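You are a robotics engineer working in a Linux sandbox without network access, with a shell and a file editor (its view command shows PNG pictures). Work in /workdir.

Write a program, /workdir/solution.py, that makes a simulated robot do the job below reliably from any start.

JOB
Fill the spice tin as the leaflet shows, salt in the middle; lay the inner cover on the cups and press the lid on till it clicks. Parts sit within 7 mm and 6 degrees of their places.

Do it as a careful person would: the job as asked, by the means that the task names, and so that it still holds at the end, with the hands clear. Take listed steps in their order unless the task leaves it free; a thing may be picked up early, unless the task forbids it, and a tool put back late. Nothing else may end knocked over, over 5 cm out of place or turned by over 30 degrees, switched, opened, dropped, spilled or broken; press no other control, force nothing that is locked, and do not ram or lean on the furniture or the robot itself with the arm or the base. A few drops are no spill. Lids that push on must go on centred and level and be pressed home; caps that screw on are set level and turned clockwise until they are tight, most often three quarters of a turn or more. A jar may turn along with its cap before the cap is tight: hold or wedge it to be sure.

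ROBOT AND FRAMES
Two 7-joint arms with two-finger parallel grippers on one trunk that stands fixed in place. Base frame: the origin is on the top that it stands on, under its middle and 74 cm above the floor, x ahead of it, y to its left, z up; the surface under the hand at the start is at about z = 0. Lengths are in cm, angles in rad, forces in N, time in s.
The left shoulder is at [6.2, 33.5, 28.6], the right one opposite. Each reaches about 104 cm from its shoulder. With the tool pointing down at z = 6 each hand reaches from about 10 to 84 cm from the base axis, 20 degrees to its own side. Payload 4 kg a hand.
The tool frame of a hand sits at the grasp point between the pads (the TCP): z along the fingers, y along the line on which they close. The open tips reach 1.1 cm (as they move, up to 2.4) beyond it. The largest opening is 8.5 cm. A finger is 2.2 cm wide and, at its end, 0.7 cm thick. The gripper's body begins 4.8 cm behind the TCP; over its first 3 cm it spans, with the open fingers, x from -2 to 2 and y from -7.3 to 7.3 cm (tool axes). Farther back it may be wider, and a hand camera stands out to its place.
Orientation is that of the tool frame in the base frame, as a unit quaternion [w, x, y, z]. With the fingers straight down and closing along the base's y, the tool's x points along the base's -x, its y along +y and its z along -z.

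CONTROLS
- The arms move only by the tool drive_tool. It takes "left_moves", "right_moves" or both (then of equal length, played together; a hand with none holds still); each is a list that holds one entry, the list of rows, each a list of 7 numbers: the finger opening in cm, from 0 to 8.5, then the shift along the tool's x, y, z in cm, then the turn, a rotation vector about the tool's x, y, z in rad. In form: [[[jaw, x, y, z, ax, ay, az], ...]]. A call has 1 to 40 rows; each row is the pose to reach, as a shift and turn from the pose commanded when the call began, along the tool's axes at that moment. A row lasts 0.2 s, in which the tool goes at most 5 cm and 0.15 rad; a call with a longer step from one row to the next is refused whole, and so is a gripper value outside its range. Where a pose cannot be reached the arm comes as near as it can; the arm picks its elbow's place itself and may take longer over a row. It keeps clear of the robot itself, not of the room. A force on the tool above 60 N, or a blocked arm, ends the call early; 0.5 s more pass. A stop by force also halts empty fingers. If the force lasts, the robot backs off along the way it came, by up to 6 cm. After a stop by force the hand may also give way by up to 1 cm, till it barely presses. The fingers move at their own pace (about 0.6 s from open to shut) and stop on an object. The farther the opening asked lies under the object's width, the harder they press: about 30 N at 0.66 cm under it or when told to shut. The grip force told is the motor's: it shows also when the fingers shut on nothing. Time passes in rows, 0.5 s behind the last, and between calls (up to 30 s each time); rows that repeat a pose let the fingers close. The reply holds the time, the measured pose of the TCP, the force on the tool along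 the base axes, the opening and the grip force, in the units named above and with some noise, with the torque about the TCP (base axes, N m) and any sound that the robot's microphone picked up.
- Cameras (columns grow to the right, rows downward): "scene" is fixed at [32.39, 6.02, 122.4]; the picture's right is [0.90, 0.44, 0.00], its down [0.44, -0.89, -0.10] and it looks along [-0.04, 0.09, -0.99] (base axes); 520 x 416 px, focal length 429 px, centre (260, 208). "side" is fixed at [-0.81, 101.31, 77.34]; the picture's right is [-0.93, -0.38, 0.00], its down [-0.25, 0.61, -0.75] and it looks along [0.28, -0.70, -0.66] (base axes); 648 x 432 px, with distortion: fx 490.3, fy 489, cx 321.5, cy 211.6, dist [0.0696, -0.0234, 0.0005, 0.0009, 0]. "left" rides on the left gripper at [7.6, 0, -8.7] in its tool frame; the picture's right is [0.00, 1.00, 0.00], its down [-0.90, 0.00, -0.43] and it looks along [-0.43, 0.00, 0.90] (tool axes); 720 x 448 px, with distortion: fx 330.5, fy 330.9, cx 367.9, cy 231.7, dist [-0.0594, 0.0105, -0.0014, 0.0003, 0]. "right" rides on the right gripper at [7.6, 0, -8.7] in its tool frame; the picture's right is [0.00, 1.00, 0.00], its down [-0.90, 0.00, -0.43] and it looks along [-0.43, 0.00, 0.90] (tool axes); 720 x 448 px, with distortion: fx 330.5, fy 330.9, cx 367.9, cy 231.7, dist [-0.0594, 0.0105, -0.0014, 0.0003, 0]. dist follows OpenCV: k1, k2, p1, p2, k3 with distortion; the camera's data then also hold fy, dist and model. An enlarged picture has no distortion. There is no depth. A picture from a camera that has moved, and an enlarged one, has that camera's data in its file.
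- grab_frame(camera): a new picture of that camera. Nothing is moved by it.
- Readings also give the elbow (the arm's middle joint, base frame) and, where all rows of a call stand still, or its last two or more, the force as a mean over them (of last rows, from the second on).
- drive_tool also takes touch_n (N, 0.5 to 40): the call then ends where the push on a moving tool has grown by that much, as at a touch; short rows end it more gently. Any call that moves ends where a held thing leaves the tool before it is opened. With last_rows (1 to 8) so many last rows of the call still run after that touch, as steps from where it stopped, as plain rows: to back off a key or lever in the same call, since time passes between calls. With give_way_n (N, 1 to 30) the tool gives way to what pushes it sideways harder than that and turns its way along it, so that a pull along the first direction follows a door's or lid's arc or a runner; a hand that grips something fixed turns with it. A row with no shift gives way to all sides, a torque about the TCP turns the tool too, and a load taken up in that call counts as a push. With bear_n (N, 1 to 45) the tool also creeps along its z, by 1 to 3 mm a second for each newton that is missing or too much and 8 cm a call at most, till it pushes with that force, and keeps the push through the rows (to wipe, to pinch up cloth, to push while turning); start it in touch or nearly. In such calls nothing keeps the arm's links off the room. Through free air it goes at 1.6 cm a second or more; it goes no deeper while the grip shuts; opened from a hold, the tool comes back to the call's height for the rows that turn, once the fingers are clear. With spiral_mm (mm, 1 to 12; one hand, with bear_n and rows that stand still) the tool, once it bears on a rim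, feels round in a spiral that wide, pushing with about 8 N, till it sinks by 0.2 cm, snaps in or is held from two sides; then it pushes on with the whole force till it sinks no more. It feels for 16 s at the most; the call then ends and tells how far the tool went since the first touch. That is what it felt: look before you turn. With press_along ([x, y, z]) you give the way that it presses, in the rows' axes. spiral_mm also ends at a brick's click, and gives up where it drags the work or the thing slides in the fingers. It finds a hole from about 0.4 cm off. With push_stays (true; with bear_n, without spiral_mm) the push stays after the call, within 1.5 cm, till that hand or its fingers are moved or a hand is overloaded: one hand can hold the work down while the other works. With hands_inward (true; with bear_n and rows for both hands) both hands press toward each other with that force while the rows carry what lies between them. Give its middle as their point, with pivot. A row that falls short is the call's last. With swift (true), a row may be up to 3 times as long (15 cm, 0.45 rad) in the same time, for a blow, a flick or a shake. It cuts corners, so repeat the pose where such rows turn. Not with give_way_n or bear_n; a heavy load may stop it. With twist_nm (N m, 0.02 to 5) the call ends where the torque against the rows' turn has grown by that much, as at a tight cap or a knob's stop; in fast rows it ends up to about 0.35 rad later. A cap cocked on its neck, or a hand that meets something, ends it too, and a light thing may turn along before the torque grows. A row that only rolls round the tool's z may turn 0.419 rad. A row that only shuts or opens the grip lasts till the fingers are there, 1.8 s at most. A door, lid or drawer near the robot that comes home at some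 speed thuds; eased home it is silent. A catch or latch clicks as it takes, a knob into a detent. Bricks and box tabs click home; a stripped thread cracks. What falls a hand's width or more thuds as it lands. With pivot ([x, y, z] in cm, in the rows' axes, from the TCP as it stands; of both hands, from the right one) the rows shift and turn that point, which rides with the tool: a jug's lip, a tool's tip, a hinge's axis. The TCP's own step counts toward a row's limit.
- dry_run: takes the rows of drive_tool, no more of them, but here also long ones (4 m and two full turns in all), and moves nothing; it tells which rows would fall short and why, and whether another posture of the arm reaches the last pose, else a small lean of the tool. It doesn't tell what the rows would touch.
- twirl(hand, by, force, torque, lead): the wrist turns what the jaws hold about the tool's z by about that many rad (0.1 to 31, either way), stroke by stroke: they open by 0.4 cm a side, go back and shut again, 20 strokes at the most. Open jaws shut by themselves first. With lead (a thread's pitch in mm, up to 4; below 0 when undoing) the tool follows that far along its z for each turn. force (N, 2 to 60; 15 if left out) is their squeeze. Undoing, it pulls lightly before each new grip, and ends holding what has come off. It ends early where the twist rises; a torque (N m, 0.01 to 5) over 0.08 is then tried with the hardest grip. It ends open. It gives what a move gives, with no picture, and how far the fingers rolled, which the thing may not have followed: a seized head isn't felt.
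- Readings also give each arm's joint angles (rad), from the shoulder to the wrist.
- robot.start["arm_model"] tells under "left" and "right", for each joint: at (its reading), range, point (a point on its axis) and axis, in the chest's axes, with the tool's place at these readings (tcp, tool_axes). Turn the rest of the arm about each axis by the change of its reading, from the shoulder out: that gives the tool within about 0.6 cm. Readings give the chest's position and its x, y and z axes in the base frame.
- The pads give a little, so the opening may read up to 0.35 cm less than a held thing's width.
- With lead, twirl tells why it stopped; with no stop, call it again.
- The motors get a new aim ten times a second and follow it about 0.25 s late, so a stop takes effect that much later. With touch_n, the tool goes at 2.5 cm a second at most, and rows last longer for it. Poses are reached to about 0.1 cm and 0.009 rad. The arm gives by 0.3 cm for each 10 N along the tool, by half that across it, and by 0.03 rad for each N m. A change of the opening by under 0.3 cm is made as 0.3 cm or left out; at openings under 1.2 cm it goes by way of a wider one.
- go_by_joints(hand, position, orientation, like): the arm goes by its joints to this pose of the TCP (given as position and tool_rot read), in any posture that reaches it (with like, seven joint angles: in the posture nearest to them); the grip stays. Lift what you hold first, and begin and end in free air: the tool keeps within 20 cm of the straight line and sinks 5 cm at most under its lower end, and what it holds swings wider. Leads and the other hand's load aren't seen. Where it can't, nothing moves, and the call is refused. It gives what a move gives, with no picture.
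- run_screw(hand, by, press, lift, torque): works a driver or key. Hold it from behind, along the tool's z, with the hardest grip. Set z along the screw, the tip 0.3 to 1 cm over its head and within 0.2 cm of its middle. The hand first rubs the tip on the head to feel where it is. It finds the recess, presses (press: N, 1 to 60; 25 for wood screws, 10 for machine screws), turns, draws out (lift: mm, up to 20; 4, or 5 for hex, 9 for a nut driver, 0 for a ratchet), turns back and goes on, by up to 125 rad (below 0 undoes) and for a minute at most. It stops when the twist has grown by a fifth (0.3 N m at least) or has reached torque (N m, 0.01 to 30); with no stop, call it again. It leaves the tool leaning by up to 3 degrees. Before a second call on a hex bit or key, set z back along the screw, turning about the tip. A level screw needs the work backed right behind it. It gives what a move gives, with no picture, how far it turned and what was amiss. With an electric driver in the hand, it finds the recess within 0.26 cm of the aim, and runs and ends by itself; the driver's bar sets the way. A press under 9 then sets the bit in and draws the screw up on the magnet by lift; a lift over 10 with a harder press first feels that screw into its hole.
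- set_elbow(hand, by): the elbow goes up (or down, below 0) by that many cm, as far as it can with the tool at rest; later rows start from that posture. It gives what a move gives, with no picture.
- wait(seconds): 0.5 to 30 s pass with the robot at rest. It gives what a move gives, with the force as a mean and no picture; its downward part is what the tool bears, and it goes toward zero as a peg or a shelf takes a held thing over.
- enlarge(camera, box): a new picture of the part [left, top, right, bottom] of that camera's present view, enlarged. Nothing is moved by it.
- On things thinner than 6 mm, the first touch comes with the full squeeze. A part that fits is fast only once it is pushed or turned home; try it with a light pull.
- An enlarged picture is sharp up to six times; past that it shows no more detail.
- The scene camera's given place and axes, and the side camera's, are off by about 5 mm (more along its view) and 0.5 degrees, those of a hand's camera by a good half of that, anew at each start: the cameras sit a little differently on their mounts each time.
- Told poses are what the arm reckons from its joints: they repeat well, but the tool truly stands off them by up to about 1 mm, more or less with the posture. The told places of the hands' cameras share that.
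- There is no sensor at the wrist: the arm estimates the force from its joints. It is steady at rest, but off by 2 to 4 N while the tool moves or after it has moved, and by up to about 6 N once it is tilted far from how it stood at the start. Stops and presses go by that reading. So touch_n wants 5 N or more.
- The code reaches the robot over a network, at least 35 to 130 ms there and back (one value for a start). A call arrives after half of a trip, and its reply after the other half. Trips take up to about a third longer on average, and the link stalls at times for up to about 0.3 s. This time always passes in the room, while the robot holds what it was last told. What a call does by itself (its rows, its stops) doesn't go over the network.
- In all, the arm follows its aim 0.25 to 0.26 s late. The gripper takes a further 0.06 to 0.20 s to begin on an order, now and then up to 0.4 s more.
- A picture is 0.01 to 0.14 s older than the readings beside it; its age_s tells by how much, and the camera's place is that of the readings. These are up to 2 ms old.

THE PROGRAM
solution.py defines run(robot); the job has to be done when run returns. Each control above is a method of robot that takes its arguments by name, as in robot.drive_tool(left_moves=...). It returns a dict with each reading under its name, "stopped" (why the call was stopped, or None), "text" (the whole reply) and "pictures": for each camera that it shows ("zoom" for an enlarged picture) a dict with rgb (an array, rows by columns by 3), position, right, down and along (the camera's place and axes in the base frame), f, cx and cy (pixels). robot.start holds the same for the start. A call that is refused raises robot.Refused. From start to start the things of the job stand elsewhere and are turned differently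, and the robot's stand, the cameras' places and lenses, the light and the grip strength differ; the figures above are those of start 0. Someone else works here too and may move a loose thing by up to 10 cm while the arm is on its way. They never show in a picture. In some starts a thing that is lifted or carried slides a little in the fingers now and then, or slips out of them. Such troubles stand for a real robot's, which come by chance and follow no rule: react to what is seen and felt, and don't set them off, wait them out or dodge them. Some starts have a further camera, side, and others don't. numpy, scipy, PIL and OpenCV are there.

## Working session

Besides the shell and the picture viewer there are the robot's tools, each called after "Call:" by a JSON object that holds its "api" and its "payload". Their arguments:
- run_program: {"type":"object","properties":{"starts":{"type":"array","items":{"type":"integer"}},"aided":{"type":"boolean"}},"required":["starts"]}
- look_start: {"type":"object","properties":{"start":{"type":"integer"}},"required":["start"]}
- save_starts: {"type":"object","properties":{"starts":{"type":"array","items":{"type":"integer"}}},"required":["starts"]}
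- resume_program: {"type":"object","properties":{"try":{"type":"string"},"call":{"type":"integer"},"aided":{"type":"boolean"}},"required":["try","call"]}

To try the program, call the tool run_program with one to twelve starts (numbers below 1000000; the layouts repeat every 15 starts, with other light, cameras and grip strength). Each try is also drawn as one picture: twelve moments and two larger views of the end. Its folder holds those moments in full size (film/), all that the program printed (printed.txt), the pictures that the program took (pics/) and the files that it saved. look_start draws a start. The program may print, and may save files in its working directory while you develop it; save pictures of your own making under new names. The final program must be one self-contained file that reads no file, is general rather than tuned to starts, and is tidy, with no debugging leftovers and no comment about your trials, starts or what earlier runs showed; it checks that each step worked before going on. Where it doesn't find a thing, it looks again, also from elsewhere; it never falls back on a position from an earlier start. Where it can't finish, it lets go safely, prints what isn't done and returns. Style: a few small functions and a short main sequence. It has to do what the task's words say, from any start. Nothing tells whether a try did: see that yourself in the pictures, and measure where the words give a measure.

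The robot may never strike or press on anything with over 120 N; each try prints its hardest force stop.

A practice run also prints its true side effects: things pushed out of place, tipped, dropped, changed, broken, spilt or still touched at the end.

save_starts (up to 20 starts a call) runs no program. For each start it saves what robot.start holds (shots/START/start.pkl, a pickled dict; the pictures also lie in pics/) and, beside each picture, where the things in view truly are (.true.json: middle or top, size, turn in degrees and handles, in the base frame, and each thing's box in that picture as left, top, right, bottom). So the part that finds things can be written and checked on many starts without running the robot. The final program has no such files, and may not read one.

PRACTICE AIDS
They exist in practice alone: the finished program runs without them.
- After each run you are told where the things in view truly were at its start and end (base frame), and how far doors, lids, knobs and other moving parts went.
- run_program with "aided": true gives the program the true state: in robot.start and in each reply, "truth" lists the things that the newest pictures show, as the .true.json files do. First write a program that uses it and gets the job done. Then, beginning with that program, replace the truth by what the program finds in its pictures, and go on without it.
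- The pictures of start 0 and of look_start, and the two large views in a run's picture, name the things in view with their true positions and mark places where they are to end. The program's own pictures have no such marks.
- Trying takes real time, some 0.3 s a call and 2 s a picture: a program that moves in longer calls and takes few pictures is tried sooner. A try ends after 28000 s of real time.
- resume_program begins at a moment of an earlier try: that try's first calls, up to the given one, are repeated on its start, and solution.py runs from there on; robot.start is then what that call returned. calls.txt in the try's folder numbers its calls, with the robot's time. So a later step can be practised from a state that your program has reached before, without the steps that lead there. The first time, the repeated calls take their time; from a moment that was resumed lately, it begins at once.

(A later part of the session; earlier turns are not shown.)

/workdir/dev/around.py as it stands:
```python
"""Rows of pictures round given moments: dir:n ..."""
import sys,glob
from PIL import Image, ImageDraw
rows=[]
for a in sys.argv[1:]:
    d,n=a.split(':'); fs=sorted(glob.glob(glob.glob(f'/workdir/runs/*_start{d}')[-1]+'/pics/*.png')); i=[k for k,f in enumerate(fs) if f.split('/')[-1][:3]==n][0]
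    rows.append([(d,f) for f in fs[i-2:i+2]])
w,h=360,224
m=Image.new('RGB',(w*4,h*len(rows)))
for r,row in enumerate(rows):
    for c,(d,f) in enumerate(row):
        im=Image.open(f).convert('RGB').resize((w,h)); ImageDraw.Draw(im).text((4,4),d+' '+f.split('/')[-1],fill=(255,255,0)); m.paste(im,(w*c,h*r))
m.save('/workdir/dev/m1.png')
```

View /workdir/dev/m2.png

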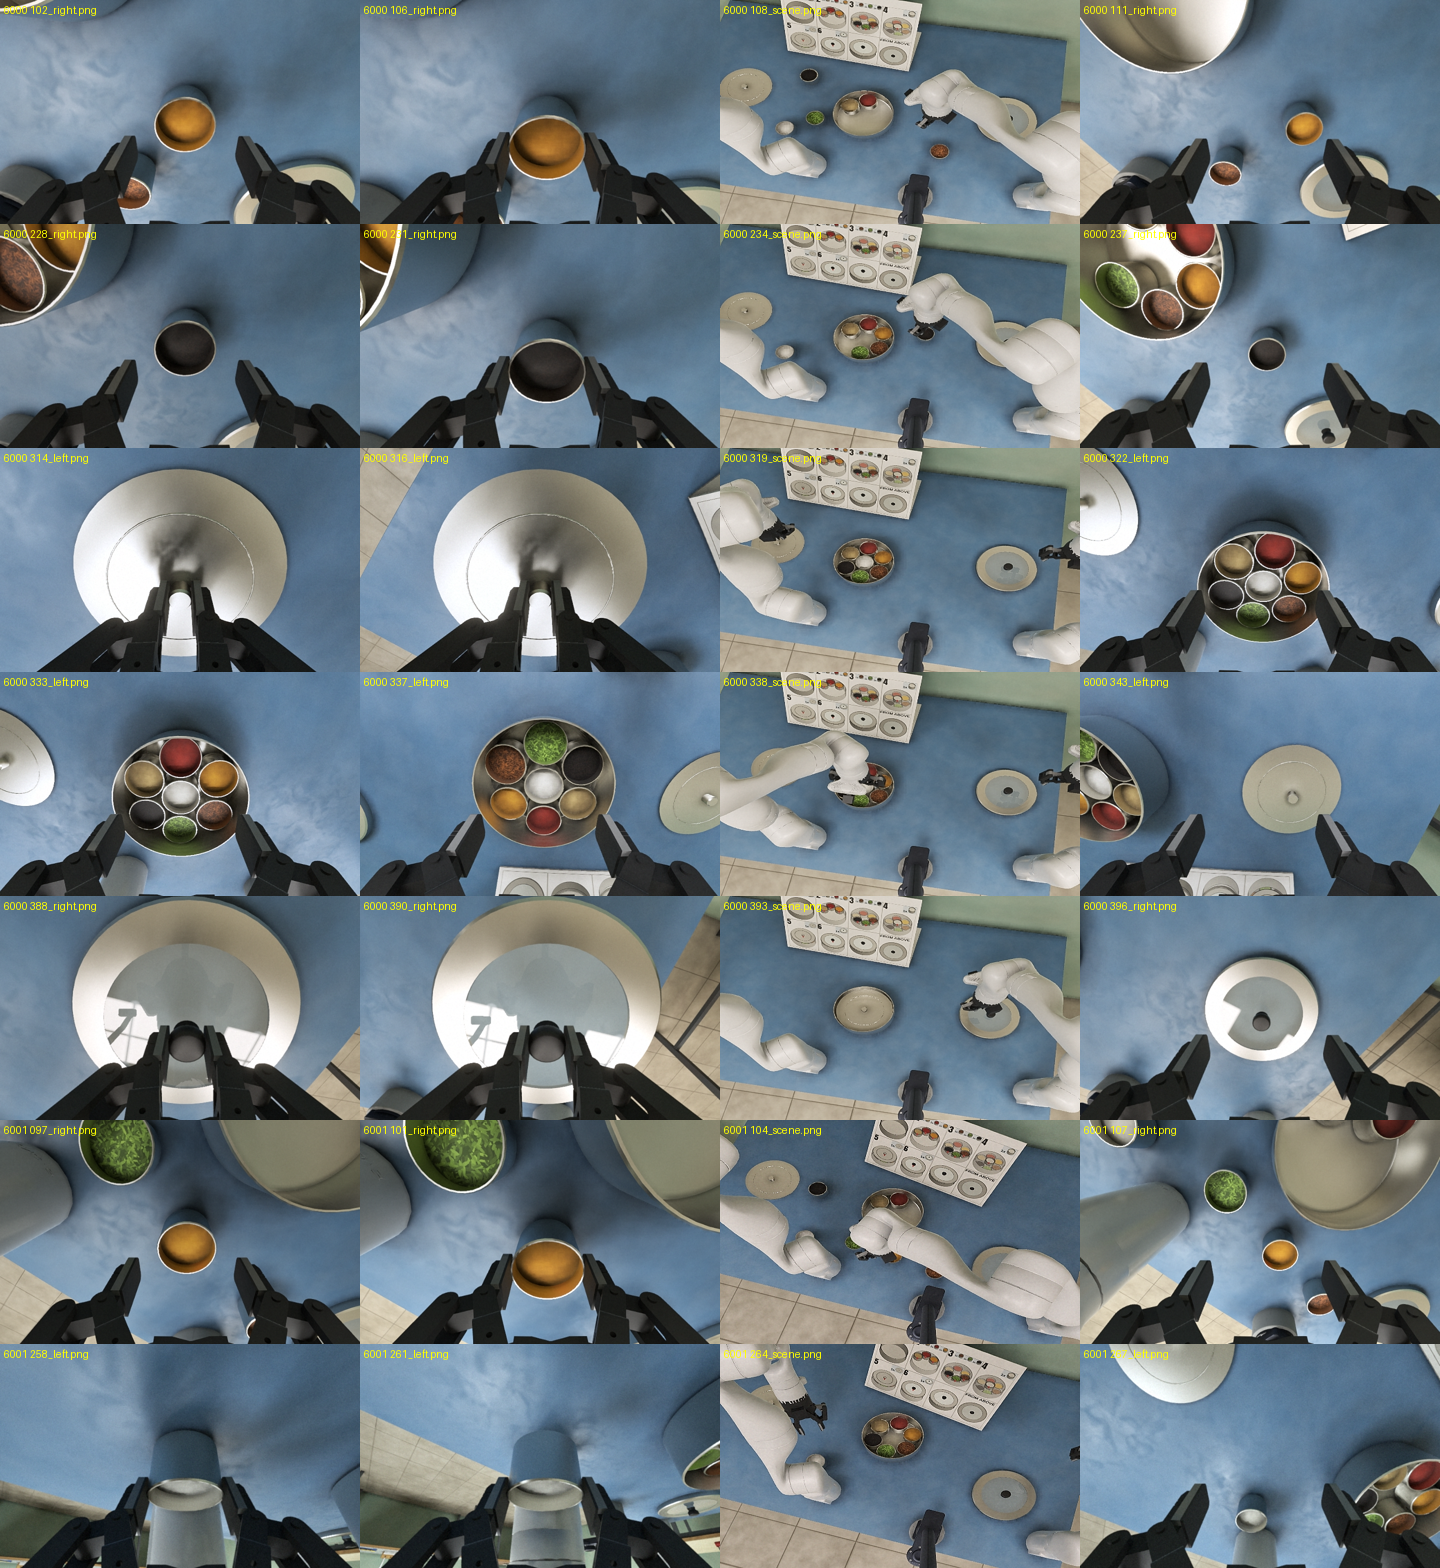

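View /workdir/dev/m1.png

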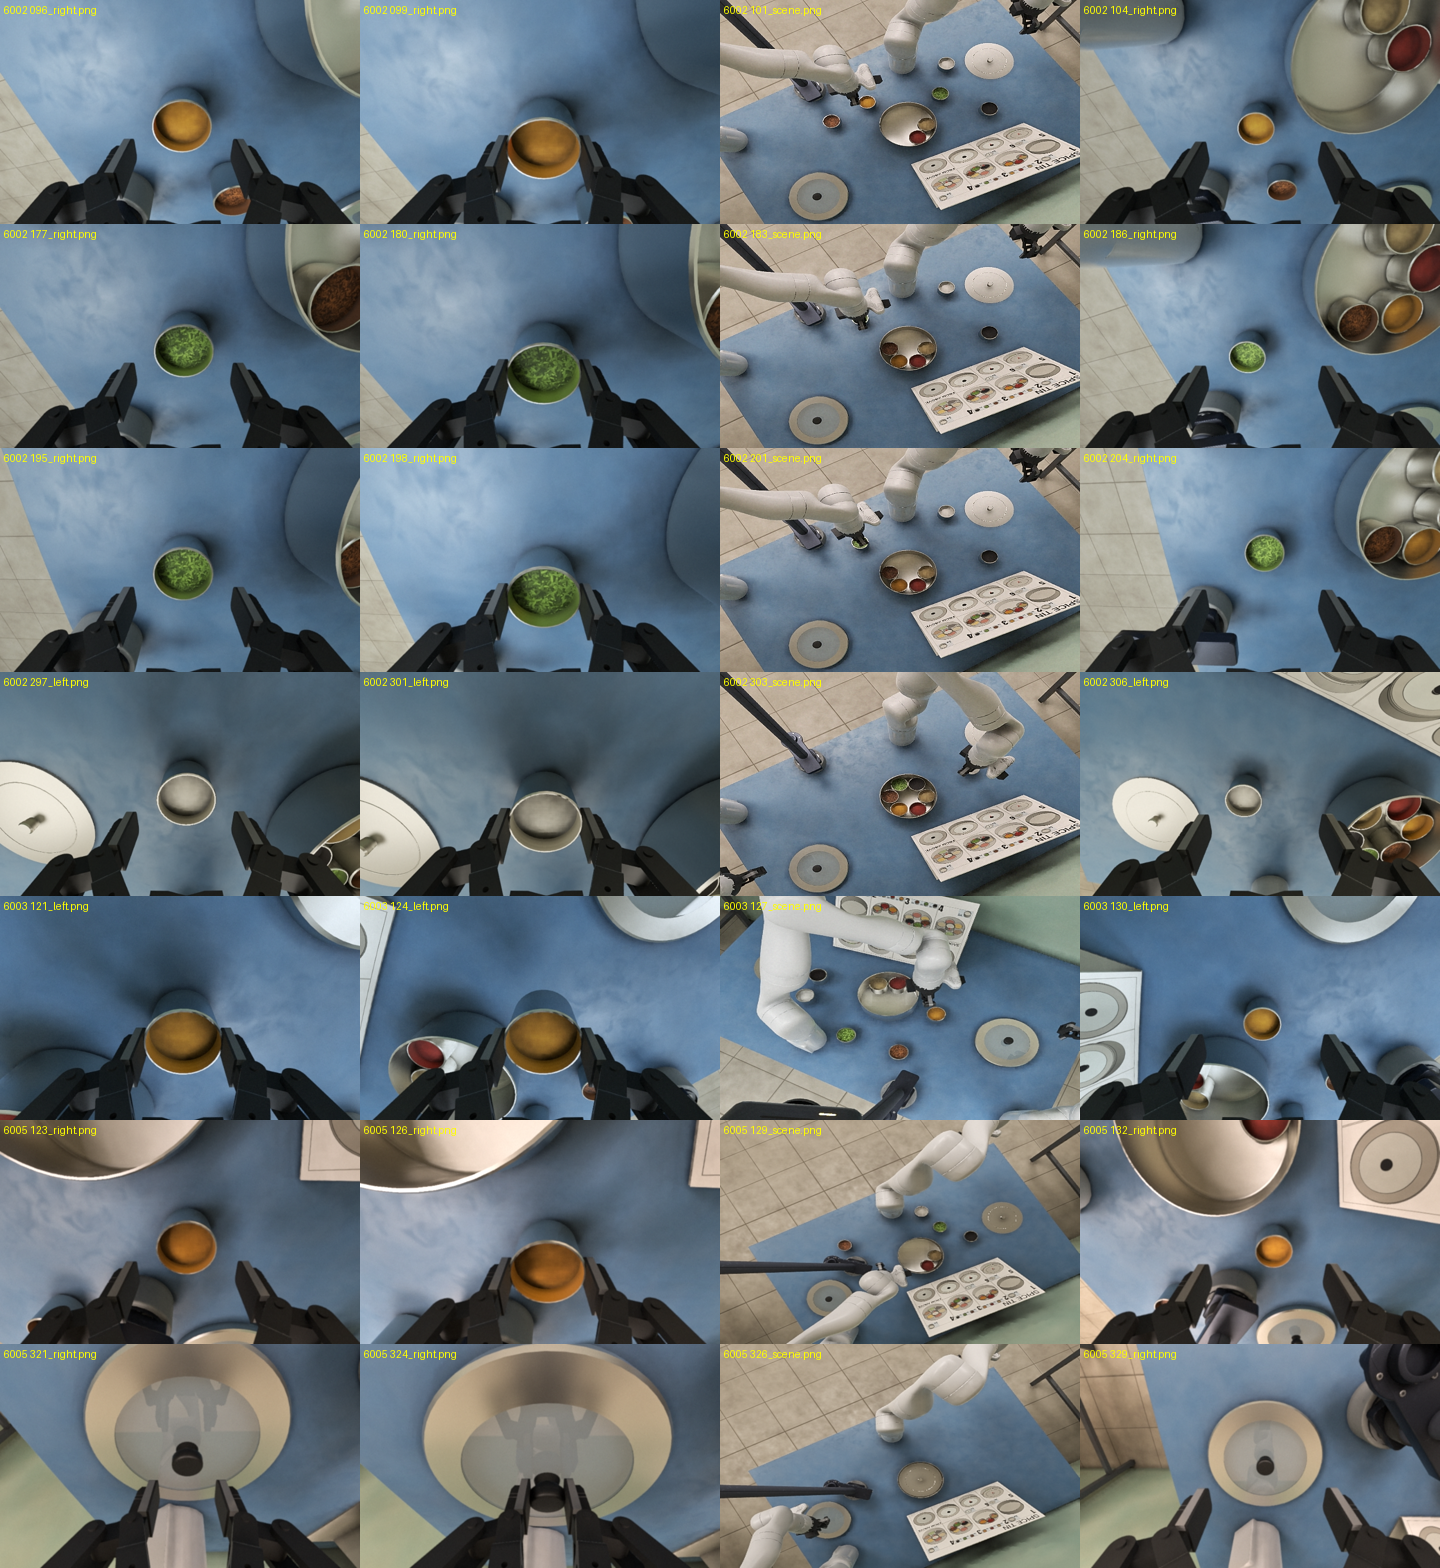

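```bash
cd /workdir; python3 dev/around.py 6007:045 6007:086 6007:106 6007:201 6007:235 6007:298 6011:168 6011:299; cp dev/m1.png dev/m2.png; python3 dev/around.py 6009:052 6009:094 6009:185 6009:244 6010:012 6010:017 6010:024 6010:032
```

```text
(no output)
```

View /workdir/dev/m2.png

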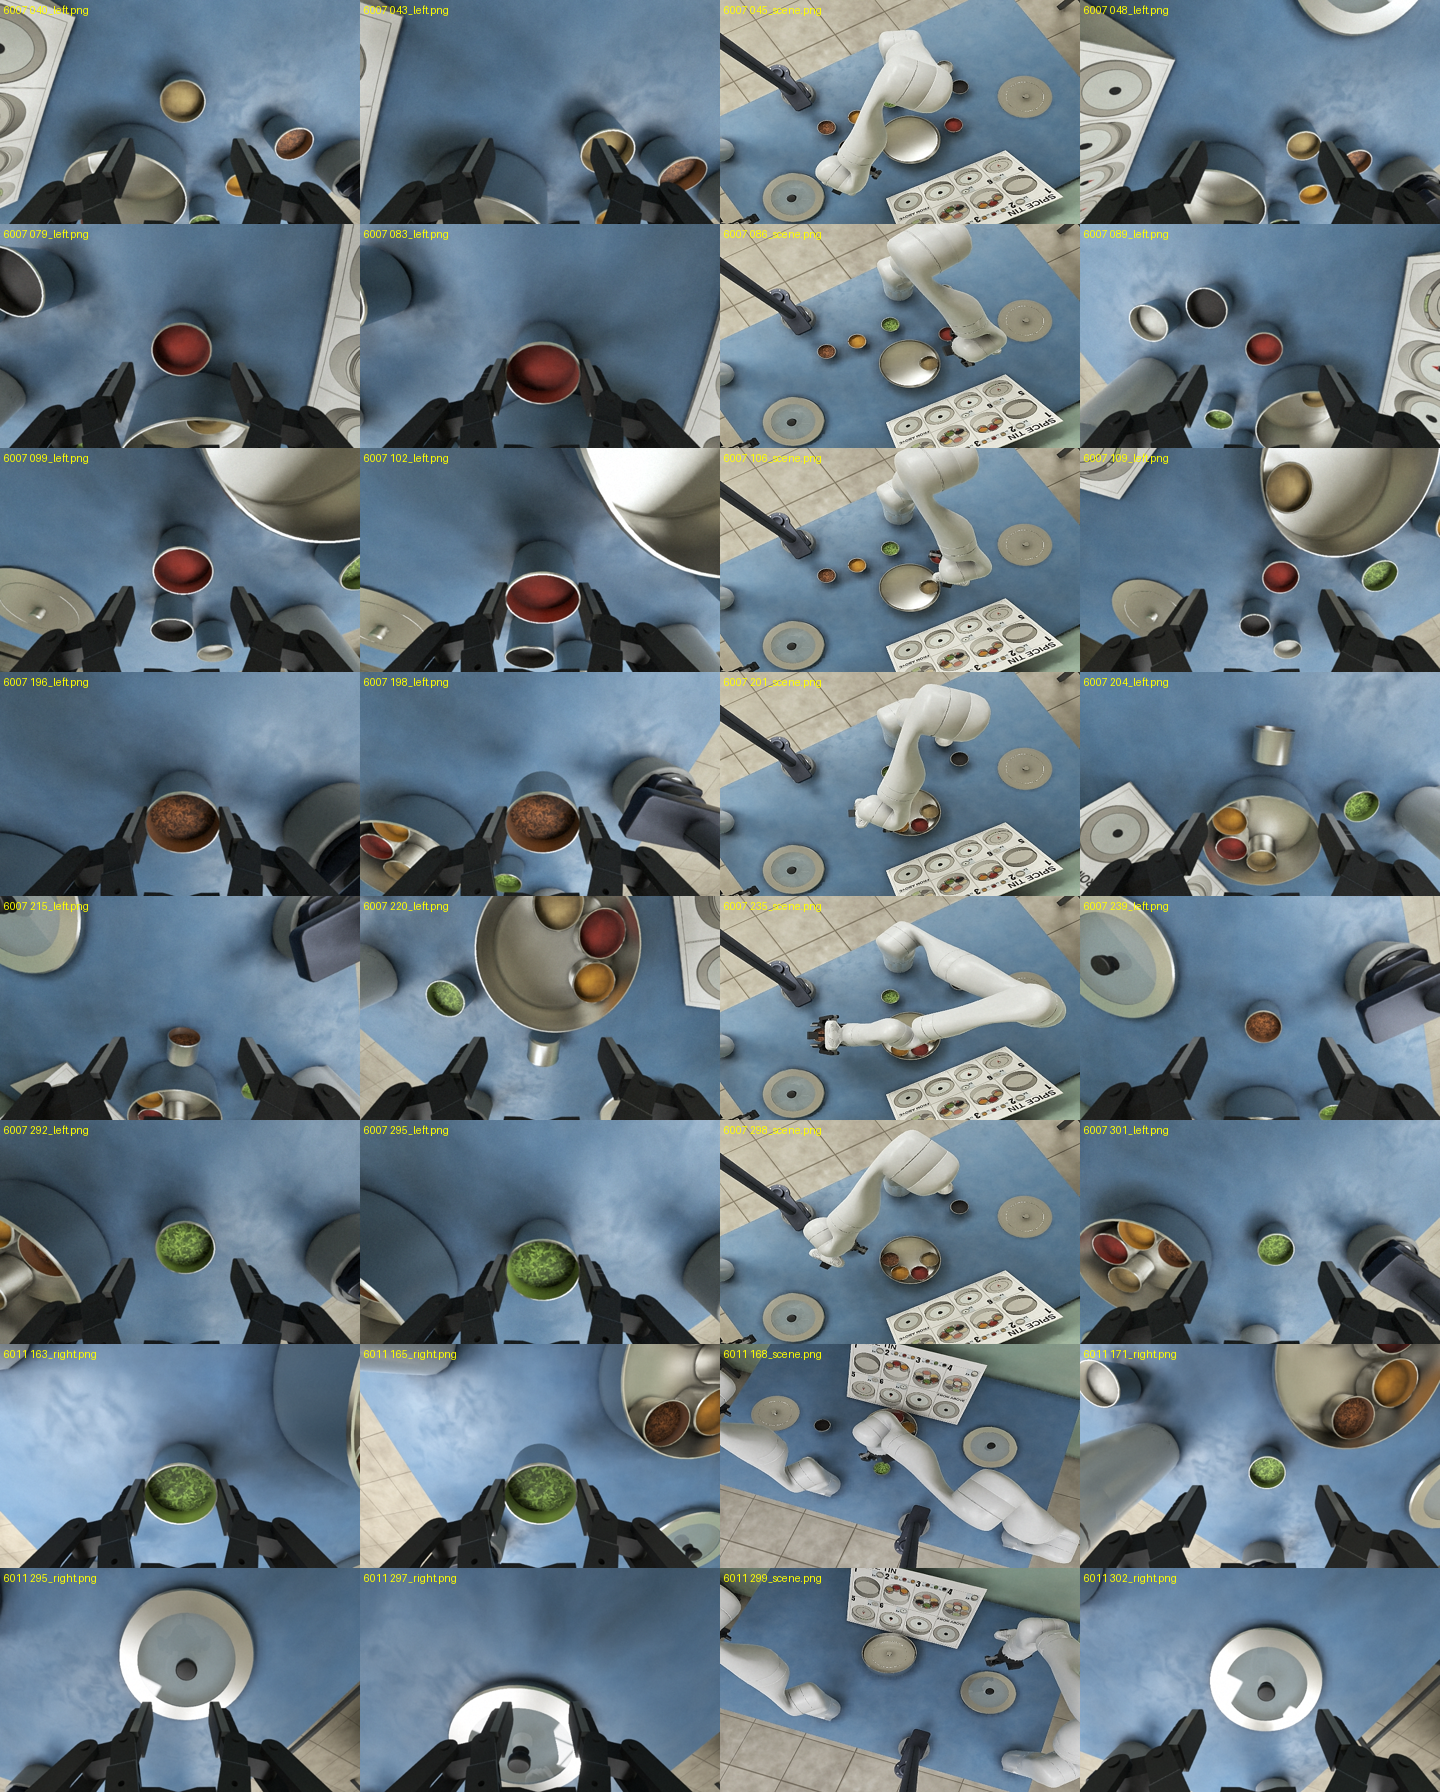

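View /workdir/dev/m1.png

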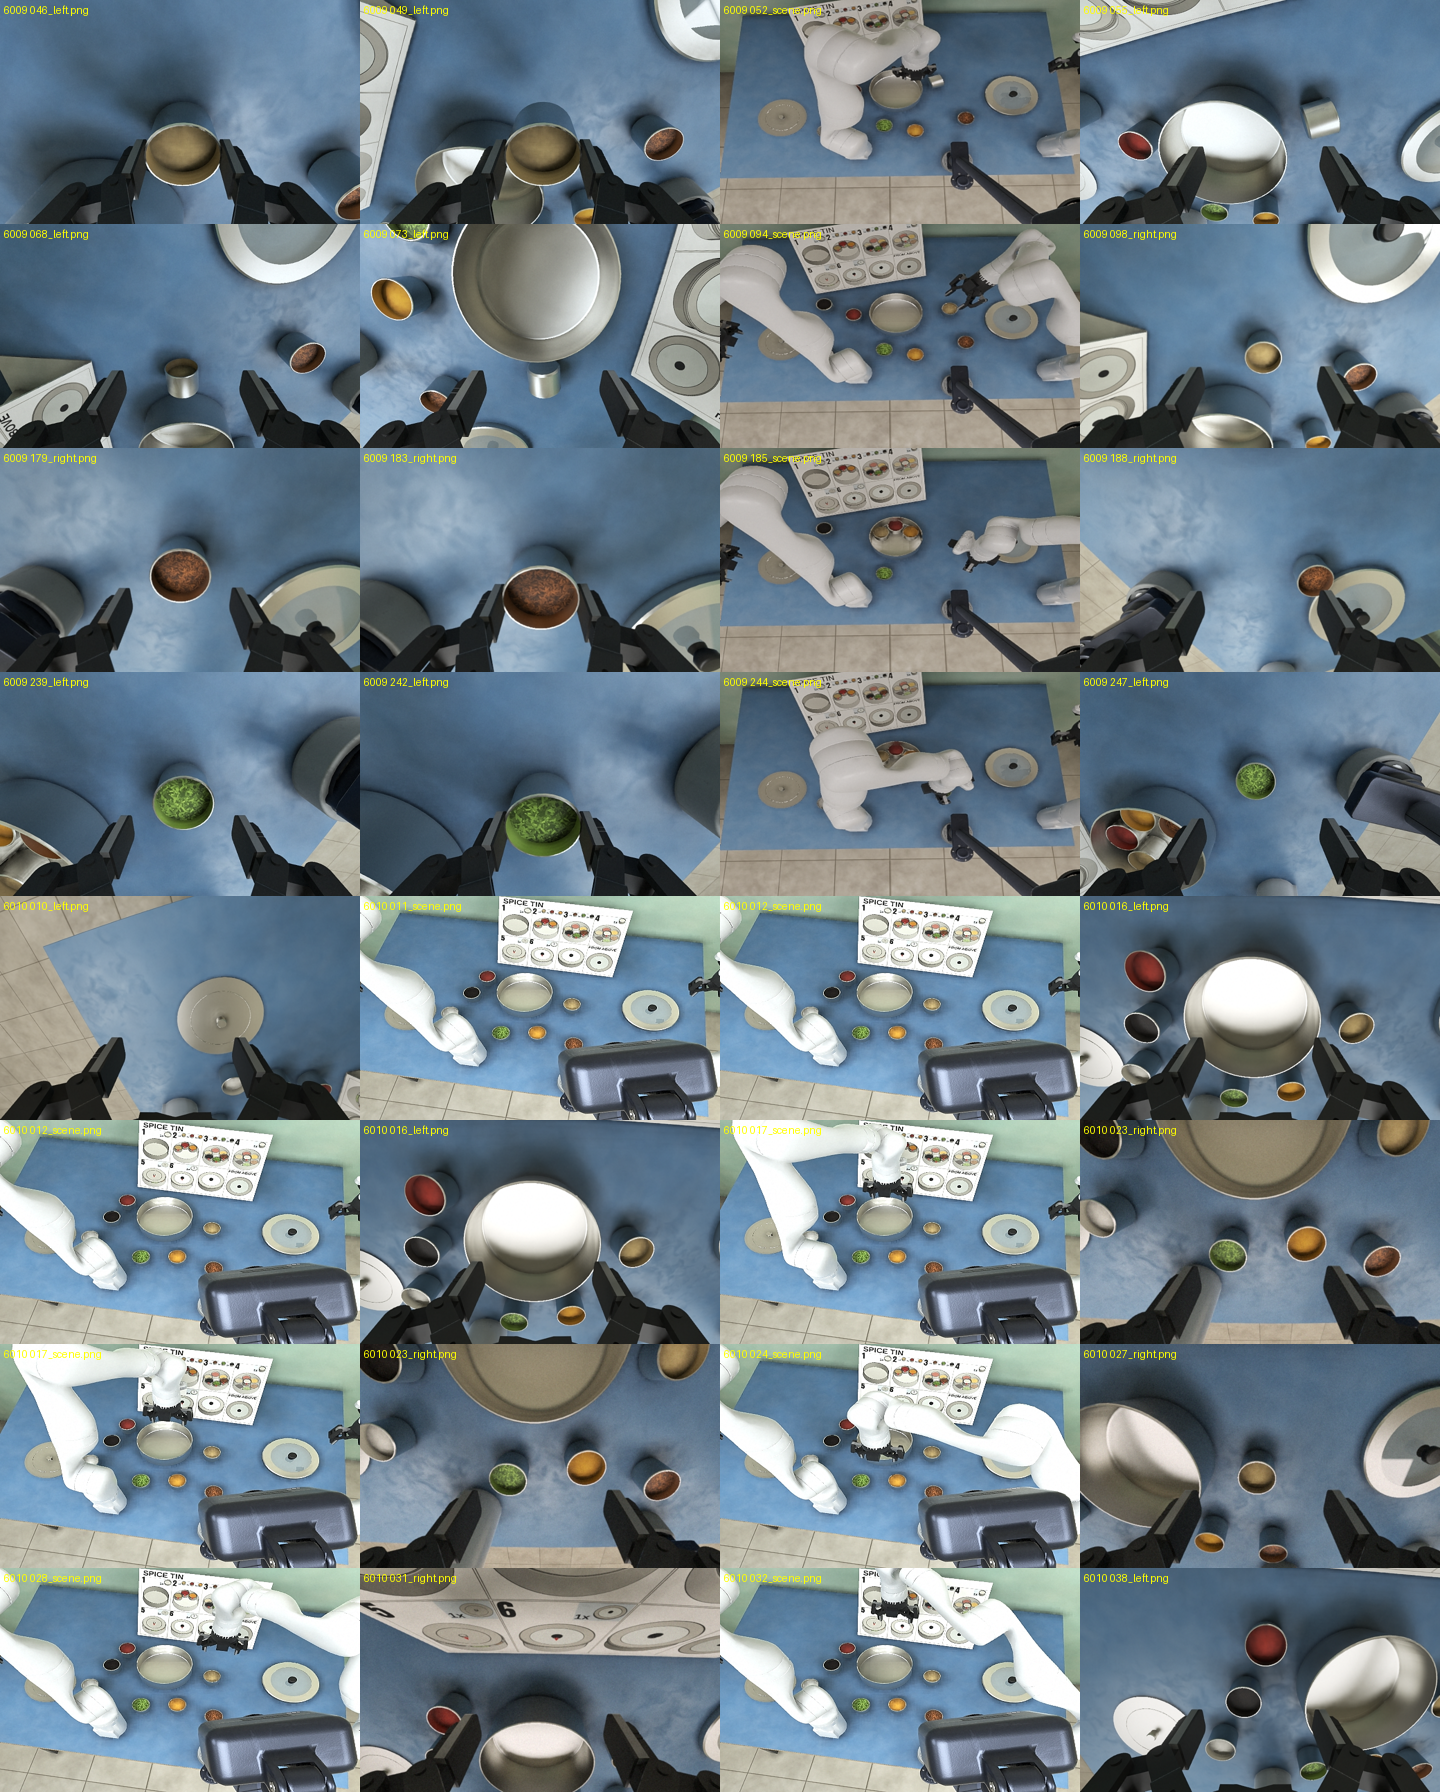

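Call:
{"api": "run_program", "payload": {"starts": [6012,6013,6014,6020,6035,6050,6016,6017,6018,6019,6021,6022]}}

```text
start 6012: the program ran to its end; ended at 455 s after 271 calls; force stops 0; side effects: none; picture: runs/053_start6012/film.png
truly, at the start (base frame, cm): spice tin middle [32.1, 20.9, 3.7], turned -88.0 degrees; salt cup middle [23.3, 44.7, 2.3], turned -102.0 degrees; turmeric cup middle [15.1, 11.8, 2.3], turned -67.0 degrees; chilli cup middle [30.5, 34.9, 2.3], turned -91.0 degrees; coriander cup middle [32.4, 5.8, 2.3], turned -105.0 degrees; mustard seed cup middle [37.2, 43.3, 2.3], turned -65.0 degrees; fennel cup middle [12.0, 21.3, 2.3], turned -57.0 degrees; cumin cup middle [16.9, -6.0, 2.3], turned -67.0 degrees; inner cover middle [29.0, 61.3, 1.0], turned -83.0 degrees; window lid middle [31.2, -22.9, 1.9], turned -83.0 degrees; leaflet middle [57.1, 19.6, 13.3], turned -78.0 degrees
truly, at the end (base frame, cm): spice tin middle [32.1, 21.3, 3.7], turned -88.0 degrees; salt cup middle [31.9, 21.5, 2.7], turned -149.0 degrees; turmeric cup middle [34.9, 16.1, 2.7], turned -25.0 degrees; chilli cup middle [37.9, 21.3, 2.7], turned 178.0 degrees; coriander cup middle [35.1, 26.5, 2.7], turned 7.0 degrees; mustard seed cup middle [29.1, 26.6, 2.7], turned -138.0 degrees; fennel cup middle [26.1, 21.7, 2.7], turned 153.0 degrees; cumin cup middle [29.0, 16.3, 2.7], turned -65.0 degrees; inner cover middle [32.0, 21.4, 5.9], turned -158.0 degrees; window lid middle [32.1, 21.3, 8.1], turned -54.0 degrees

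start 6013: the program ran to its end; ended at 541 s after 322 calls; force stops 0; side effects: none; picture: runs/053_start6013/film.png
truly, at the start (base frame, cm): spice tin middle [28.6, 20.9, 3.7], turned -91.0 degrees; salt cup middle [21.1, 43.7, 2.3], turned -84.0 degrees; turmeric cup middle [14.0, 10.9, 2.3], turned -71.0 degrees; chilli cup middle [32.5, 35.2, 2.3], turned -89.0 degrees; coriander cup middle [31.8, 3.8, 2.3], turned -120.0 degrees; mustard seed cup middle [31.1, 44.0, 2.3], turned -68.0 degrees; fennel cup middle [23.4, 35.6, 2.3], turned -96.0 degrees; cumin cup middle [11.9, -0.1, 2.3], turned -103.0 degrees; inner cover middle [18.1, 60.1, 1.0], turned -88.0 degrees; window lid middle [40.4, -20.1, 1.9], turned -114.0 degrees; leaflet middle [58.7, 18.4, 13.3], turned -97.0 degrees
truly, at the end (base frame, cm): spice tin middle [28.6, 21.1, 3.7], turned -91.0 degrees; salt cup middle [28.8, 21.1, 2.7], turned -154.0 degrees; turmeric cup middle [31.6, 15.9, 2.7], turned -26.0 degrees; chilli cup middle [34.7, 21.1, 2.7], turned -147.0 degrees; coriander cup middle [31.7, 26.2, 2.7], turned -11.0 degrees; mustard seed cup middle [25.6, 26.3, 2.7], turned -117.0 degrees; fennel cup middle [22.6, 21.1, 2.7], turned 172.0 degrees; cumin cup middle [25.8, 15.9, 2.7], turned -60.0 degrees; inner cover middle [28.7, 21.2, 5.9], turned 157.0 degrees; window lid middle [28.6, 21.1, 8.1], turned -70.0 degrees

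start 6014: the program ran to its end; ended at 510 s after 305 calls; force stops 0; side effects: none; picture: runs/053_start6014/film.png
truly, at the start (base frame, cm): spice tin middle [31.5, 19.8, 3.7], turned -91.0 degrees; salt cup middle [16.9, 43.2, 2.3], turned -78.0 degrees; turmeric cup middle [11.3, 12.8, 2.3], turned -76.0 degrees; chilli cup middle [37.6, 34.9, 2.3], turned -90.0 degrees; coriander cup middle [37.5, 2.0, 2.3], turned -117.0 degrees; mustard seed cup middle [25.5, 43.1, 2.3], turned -79.0 degrees; fennel cup middle [16.3, 24.2, 2.3], turned -123.0 degrees; cumin cup middle [12.8, 1.0, 2.3], turned -108.0 degrees; inner cover middle [32.5, 59.9, 1.0], turned -117.0 degrees; window lid middle [27.2, -18.2, 1.9], turned -88.0 degrees; leaflet middle [53.6, 14.8, 13.3], turned -91.0 degrees
truly, at the end (base frame, cm): spice tin middle [31.5, 20.0, 3.7], turned -91.0 degrees; salt cup middle [31.6, 20.0, 2.7], turned -138.0 degrees; turmeric cup middle [34.4, 14.7, 2.7], turned -48.0 degrees; chilli cup middle [37.5, 19.8, 2.7], turned -122.0 degrees; coriander cup middle [34.6, 24.9, 2.7], turned -13.0 degrees; mustard seed cup middle [28.6, 25.3, 2.7], turned -155.0 degrees; fennel cup middle [25.5, 20.0, 2.7], turned 41.0 degrees; cumin cup middle [28.6, 14.9, 2.7], turned 179.0 degrees; inner cover middle [31.6, 20.1, 5.9], turned 168.0 degrees; window lid middle [31.5, 20.0, 8.1], turned 137.0 degrees

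start 6020: the program ran to its end; ended at 587 s after 306 calls; force stops 0; side effects: none; picture: runs/053_start6020/film.png
truly, at the start (base frame, cm): spice tin middle [23.7, 12.6, 3.7], turned -137.0 degrees; salt cup middle [18.2, 35.0, 2.3], turned -118.0 degrees; turmeric cup middle [2.3, 15.8, 2.3], turned -112.0 degrees; chilli cup middle [36.0, 21.0, 2.3], turned -130.0 degrees; coriander cup middle [9.6, 5.7, 2.3], turned -157.0 degrees; mustard seed cup middle [41.1, 27.8, 2.3], turned -149.0 degrees; fennel cup middle [27.6, 29.2, 2.3], turned -133.0 degrees; cumin cup middle [-7.1, 9.3, 2.3], turned -126.0 degrees; inner cover middle [52.2, 41.8, 1.0], turned -169.0 degrees; window lid middle [-5.4, -19.2, 1.9], turned -140.0 degrees; leaflet middle [46.1, -0.9, 13.3], turned -139.0 degrees
truly, at the end (base frame, cm): spice tin middle [23.8, 12.5, 3.7], turned -137.0 degrees; turmeric cup middle [22.0, 6.8, 2.7], turned 20.0 degrees; chilli cup middle [28.0, 8.2, 2.7], turned 154.0 degrees; coriander cup middle [29.6, 14.0, 2.7], turned -154.0 degrees; mustard seed cup middle [25.2, 18.3, 2.7], turned 122.0 degrees; fennel cup middle [19.6, 16.8, 2.7], turned 2.0 degrees; cumin cup middle [17.9, 11.1, 2.7], turned 130.0 degrees; inner cover middle [23.7, 12.4, 5.9], turned 131.0 degrees; window lid middle [23.8, 12.5, 8.1], turned 160.0 degrees

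start 6035: the program ran to its end; ended at 586 s after 301 calls; force stops 0; side effects: none; picture: runs/053_start6035/film.png
truly, at the start (base frame, cm): spice tin middle [23.7, 12.6, 3.7], turned -137.0 degrees; salt cup middle [18.2, 35.0, 2.3], turned -118.0 degrees; turmeric cup middle [2.3, 15.8, 2.3], turned -112.0 degrees; chilli cup middle [36.0, 21.0, 2.3], turned -130.0 degrees; coriander cup middle [9.6, 5.7, 2.3], turned -157.0 degrees; mustard seed cup middle [41.1, 27.8, 2.3], turned -149.0 degrees; fennel cup middle [27.6, 29.2, 2.3], turned -133.0 degrees; cumin cup middle [-7.1, 9.3, 2.3], turned -126.0 degrees; inner cover middle [52.2, 41.8, 1.0], turned -169.0 degrees; window lid middle [-5.4, -19.2, 1.9], turned -140.0 degrees; leaflet middle [46.1, -0.9, 13.3], turned -139.0 degrees
truly, at the end (base frame, cm): spice tin middle [23.6, 12.6, 3.7], turned -137.0 degrees; turmeric cup middle [21.8, 6.9, 2.7], turned 42.0 degrees; chilli cup middle [27.8, 8.5, 2.7], turned 155.0 degrees; coriander cup middle [29.3, 14.3, 2.7], turned -153.0 degrees; mustard seed cup middle [25.0, 18.4, 2.7], turned 122.0 degrees; fennel cup middle [19.4, 16.9, 2.7], turned -75.0 degrees; cumin cup middle [17.8, 11.2, 2.7], turned 123.0 degrees; inner cover middle [23.6, 12.7, 5.9], turned 130.0 degrees; window lid middle [23.6, 12.6, 8.1], turned 161.0 degrees

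start 6050: the program ran to its end; ended at 599 s after 294 calls; force stops 0; side effects: none; picture: runs/053_start6050/film.png
truly, at the start (base frame, cm): spice tin middle [23.7, 12.6, 3.7], turned -137.0 degrees; salt cup middle [18.2, 35.0, 2.3], turned -118.0 degrees; turmeric cup middle [2.3, 15.8, 2.3], turned -112.0 degrees; chilli cup middle [36.0, 21.0, 2.3], turned -130.0 degrees; coriander cup middle [9.6, 5.7, 2.3], turned -157.0 degrees; mustard seed cup middle [41.1, 27.8, 2.3], turned -149.0 degrees; fennel cup middle [27.6, 29.2, 2.3], turned -133.0 degrees; cumin cup middle [-7.1, 9.3, 2.3], turned -126.0 degrees; inner cover middle [52.2, 41.8, 1.0], turned -169.0 degrees; window lid middle [-5.4, -19.2, 1.9], turned -140.0 degrees; leaflet middle [46.1, -0.9, 13.3], turned -139.0 degrees
truly, at the end (base frame, cm): spice tin middle [23.8, 12.1, 3.7], turned -137.0 degrees; turmeric cup middle [22.5, 6.2, 2.7], turned -3.0 degrees; chilli cup middle [28.1, 7.9, 2.7], turned 154.0 degrees; coriander cup middle [29.5, 13.6, 2.7], turned 161.0 degrees; mustard seed cup middle [25.6, 17.8, 2.7], turned 122.0 degrees; fennel cup middle [19.8, 16.3, 2.7], turned -75.0 degrees; cumin cup middle [18.1, 10.5, 2.7], turned 131.0 degrees; inner cover middle [24.0, 12.1, 5.9], turned 130.0 degrees; window lid middle [23.8, 12.1, 8.1], turned 175.0 degrees

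start 6016: the program ran to its end; ended at 457 s after 284 calls; force stops 0; side effects: none; picture: runs/053_start6016/film.png
truly, at the start (base frame, cm): spice tin middle [31.0, 19.9, 3.7], turned -88.0 degrees; salt cup middle [14.2, 41.8, 2.3], turned -112.0 degrees; turmeric cup middle [14.4, 17.3, 2.3], turned -120.0 degrees; chilli cup middle [30.4, 35.2, 2.3], turned -101.0 degrees; coriander cup middle [25.8, 4.4, 2.3], turned -103.0 degrees; mustard seed cup middle [33.9, 44.9, 2.3], turned -110.0 degrees; fennel cup middle [16.9, 27.1, 2.3], turned -92.0 degrees; cumin cup middle [13.5, 1.5, 2.3], turned -81.0 degrees; inner cover middle [34.6, 61.5, 1.0], turned -83.0 degrees; window lid middle [20.1, -18.1, 1.9], turned -88.0 degrees; leaflet middle [56.5, 13.4, 13.3], turned -101.0 degrees
truly, at the end (base frame, cm): spice tin middle [31.2, 20.0, 3.7], turned -87.0 degrees; turmeric cup middle [34.2, 14.8, 2.7], turned -46.0 degrees; chilli cup middle [37.2, 20.1, 2.7], turned -174.0 degrees; coriander cup middle [34.2, 25.2, 2.7], turned 31.0 degrees; mustard seed cup middle [28.2, 25.1, 2.7], turned -137.0 degrees; fennel cup middle [25.2, 20.1, 2.7], turned -93.0 degrees; cumin cup middle [28.2, 14.9, 2.7], turned -89.0 degrees; inner cover middle [31.3, 20.1, 5.9], turned -158.0 degrees; window lid middle [31.2, 20.0, 8.1], turned -44.0 degrees

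start 6017: the program ran to its end; ended at 461 s after 290 calls; force stops 0; side effects: none; picture: runs/053_start6017/film.png
truly, at the start (base frame, cm): spice tin middle [30.9, 19.6, 3.7], turned -97.0 degrees; salt cup middle [14.9, 45.2, 2.3], turned -92.0 degrees; turmeric cup middle [12.8, 11.3, 2.3], turned -114.0 degrees; chilli cup middle [34.4, 35.1, 2.3], turned -100.0 degrees; coriander cup middle [38.5, 3.1, 2.3], turned -101.0 degrees; mustard seed cup middle [39.2, 46.1, 2.3], turned -106.0 degrees; fennel cup middle [25.1, 36.0, 2.3], turned -70.0 degrees; cumin cup middle [16.5, -0.7, 2.3], turned -99.0 degrees; inner cover middle [20.9, 60.0, 1.0], turned -98.0 degrees; window lid middle [40.5, -19.8, 1.9], turned -98.0 degrees; leaflet middle [57.4, 31.7, 13.3], turned -97.0 degrees
truly, at the end (base frame, cm): spice tin middle [30.9, 19.8, 3.7], turned -98.0 degrees; salt cup middle [30.9, 19.8, 2.7], turned 180.0 degrees; turmeric cup middle [33.8, 14.5, 2.7], turned -50.0 degrees; chilli cup middle [37.0, 19.7, 2.7], turned -124.0 degrees; coriander cup middle [33.9, 24.8, 2.7], turned 4.0 degrees; mustard seed cup middle [27.9, 25.0, 2.7], turned 176.0 degrees; fennel cup middle [25.0, 19.9, 2.7], turned -130.0 degrees; cumin cup middle [27.8, 14.7, 2.7], turned -112.0 degrees; inner cover middle [30.9, 19.8, 5.9], turned 172.0 degrees; window lid middle [30.9, 19.8, 8.1], turned -53.0 degrees

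start 6018: the program ran to its end; ended at 433 s after 262 calls; force stops 0; side effects: none; picture: runs/053_start6018/film.png
truly, at the start (base frame, cm): spice tin middle [31.1, 19.9, 3.7], turned -83.0 degrees; salt cup middle [19.6, 42.9, 2.3], turned -85.0 degrees; turmeric cup middle [22.4, 4.2, 2.3], turned -75.0 degrees; chilli cup middle [33.6, 35.4, 2.3], turned -87.0 degrees; coriander cup middle [35.2, 4.5, 2.3], turned -97.0 degrees; mustard seed cup middle [29.0, 44.1, 2.3], turned -106.0 degrees; fennel cup middle [11.7, 23.6, 2.3], turned -92.0 degrees; cumin cup middle [13.1, 7.0, 2.3], turned -99.0 degrees; inner cover middle [28.2, 59.1, 1.0], turned -98.0 degrees; window lid middle [32.2, -19.4, 1.9], turned -96.0 degrees; leaflet middle [57.4, 29.5, 13.3], turned -81.0 degrees
truly, at the end (base frame, cm): spice tin middle [31.1, 19.9, 3.7], turned -83.0 degrees; salt cup middle [31.2, 19.9, 2.7], turned -132.0 degrees; turmeric cup middle [34.0, 14.7, 2.7], turned -73.0 degrees; chilli cup middle [37.1, 19.8, 2.7], turned -11.0 degrees; coriander cup middle [34.1, 25.0, 2.7], turned 5.0 degrees; mustard seed cup middle [28.1, 25.1, 2.7], turned 107.0 degrees; fennel cup middle [25.2, 19.9, 2.7], turned -48.0 degrees; cumin cup middle [28.1, 14.8, 2.7], turned -112.0 degrees; inner cover middle [31.0, 19.9, 5.9], turned -172.0 degrees; window lid middle [31.1, 19.9, 8.1], turned -66.0 degrees

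start 6019: the program ran to its end; ended at 431 s after 259 calls; force stops 0; side effects: none; picture: runs/053_start6019/film.png
truly, at the start (base frame, cm): spice tin middle [31.3, 19.4, 3.7], turned -89.0 degrees; salt cup middle [13.5, 44.2, 2.3], turned -61.0 degrees; turmeric cup middle [14.3, 7.3, 2.3], turned -110.0 degrees; chilli cup middle [34.4, 34.1, 2.3], turned -99.0 degrees; coriander cup middle [33.7, 3.1, 2.3], turned -87.0 degrees; mustard seed cup middle [34.7, 44.3, 2.3], turned -104.0 degrees; fennel cup middle [25.7, 39.5, 2.3], turned -89.0 degrees; cumin cup middle [21.1, -2.8, 2.3], turned -61.0 degrees; inner cover middle [22.6, 59.9, 1.0], turned -79.0 degrees; window lid middle [37.6, -13.5, 1.9], turned -91.0 degrees; leaflet middle [55.3, 24.1, 13.3], turned -82.0 degrees
truly, at the end (base frame, cm): spice tin middle [31.3, 19.5, 3.7], turned -89.0 degrees; salt cup middle [31.5, 19.4, 2.7], turned -154.0 degrees; turmeric cup middle [34.4, 14.4, 2.7], turned -93.0 degrees; chilli cup middle [37.4, 19.5, 2.7], turned -24.0 degrees; coriander cup middle [34.3, 24.7, 2.7], turned 19.0 degrees; mustard seed cup middle [28.3, 24.7, 2.7], turned 179.0 degrees; fennel cup middle [25.3, 19.6, 2.7], turned -102.0 degrees; cumin cup middle [28.4, 14.2, 2.7], turned -64.0 degrees; inner cover middle [31.4, 19.5, 5.9], turned -170.0 degrees; window lid middle [31.3, 19.5, 8.1], turned -61.0 degrees

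start 6021: the program ran to its end; ended at 514 s after 298 calls; force stops 0; side effects: none; picture: runs/053_start6021/film.png
truly, at the start (base frame, cm): spice tin middle [29.8, 19.1, 3.7], turned -92.0 degrees; salt cup middle [16.5, 44.6, 2.3], turned -85.0 degrees; turmeric cup middle [11.7, 12.7, 2.3], turned -86.0 degrees; chilli cup middle [34.9, 36.0, 2.3], turned -96.0 degrees; coriander cup middle [20.7, 3.9, 2.3], turned -98.0 degrees; mustard seed cup middle [29.0, 44.5, 2.3], turned -86.0 degrees; fennel cup middle [21.5, 35.7, 2.3], turned -57.0 degrees; cumin cup middle [11.0, 0.8, 2.3], turned -66.0 degrees; inner cover middle [38.4, 60.9, 1.0], turned -120.0 degrees; window lid middle [26.0, -21.1, 1.9], turned -63.0 degrees; leaflet middle [62.3, 14.2, 13.3], turned -91.0 degrees
truly, at the end (base frame, cm): spice tin middle [29.8, 19.1, 3.7], turned -92.0 degrees; salt cup middle [30.1, 19.2, 2.7], turned -177.0 degrees; turmeric cup middle [32.8, 13.9, 2.7], turned 148.0 degrees; chilli cup middle [35.9, 19.0, 2.7], turned -33.0 degrees; coriander cup middle [32.9, 24.3, 2.7], turned -112.0 degrees; mustard seed cup middle [26.9, 24.3, 2.7], turned -132.0 degrees; fennel cup middle [24.0, 19.2, 2.7], turned -176.0 degrees; cumin cup middle [26.8, 13.9, 2.7], turned -172.0 degrees; inner cover middle [29.9, 19.1, 5.9], turned 165.0 degrees; window lid middle [29.8, 19.1, 8.1], turned -33.0 degrees

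start 6022: the program ran to its end; ended at 486 s after 293 calls; force stops 0; side effects: none; picture: runs/053_start6022/film.png
truly, at the start (base frame, cm): spice tin middle [33.4, 20.0, 3.7], turned -92.0 degrees; salt cup middle [14.8, 44.2, 2.3], turned -69.0 degrees; turmeric cup middle [17.6, 10.9, 2.3], turned -114.0 degrees; chilli cup middle [35.7, 34.4, 2.3], turned -84.0 degrees; coriander cup middle [33.2, 3.3, 2.3], turned -83.0 degrees; mustard seed cup middle [23.9, 44.0, 2.3], turned -106.0 degrees; fennel cup middle [17.3, 23.0, 2.3], turned -73.0 degrees; cumin cup middle [16.2, 0.9, 2.3], turned -84.0 degrees; inner cover middle [38.0, 60.5, 1.0], turned -101.0 degrees; window lid middle [34.2, -22.4, 1.9], turned -123.0 degrees; leaflet middle [60.9, 21.7, 13.3], turned -95.0 degrees
truly, at the end (base frame, cm): spice tin middle [33.4, 19.7, 3.7], turned -92.0 degrees; salt cup middle [33.5, 19.7, 2.7], turned -157.0 degrees; turmeric cup middle [36.4, 14.6, 2.7], turned -66.0 degrees; chilli cup middle [39.3, 19.6, 2.7], turned -145.0 degrees; coriander cup middle [36.5, 24.9, 2.7], turned 26.0 degrees; mustard seed cup middle [30.4, 24.9, 2.7], turned 164.0 degrees; fennel cup middle [27.4, 19.8, 2.7], turned 35.0 degrees; cumin cup middle [30.4, 14.5, 2.7], turned -131.0 degrees; inner cover middle [33.4, 19.6, 5.9], turned -175.0 degrees; window lid middle [33.4, 19.7, 8.1], turned -78.0 degrees
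```

```bash
cd /workdir; python3 dev/audit.py runs/053_start*; cmp solution.py dev/main.py && cmp solution.py runs/053_start6022/solution.py && cmp solution.py runs/052_start6000/solution.py && echo same
```

```text
6012 grips 11 searches at [] printed ''
6013 grips 12 searches at ['274', '300'] printed ''
6014 grips 13 searches at [] printed ''
6016 grips 12 searches at [] printed ''
6017 grips 12 searches at ['118'] printed ''
6018 grips 11 searches at [] printed ''
6019 grips 11 searches at [] printed ''
6020 grips 12 searches at [] printed ''
6021 grips 12 searches at [] printed ''
6022 grips 12 searches at [] printed ''
6035 grips 11 searches at [] printed ''
6050 grips 10 searches at [] printed ''
same
```

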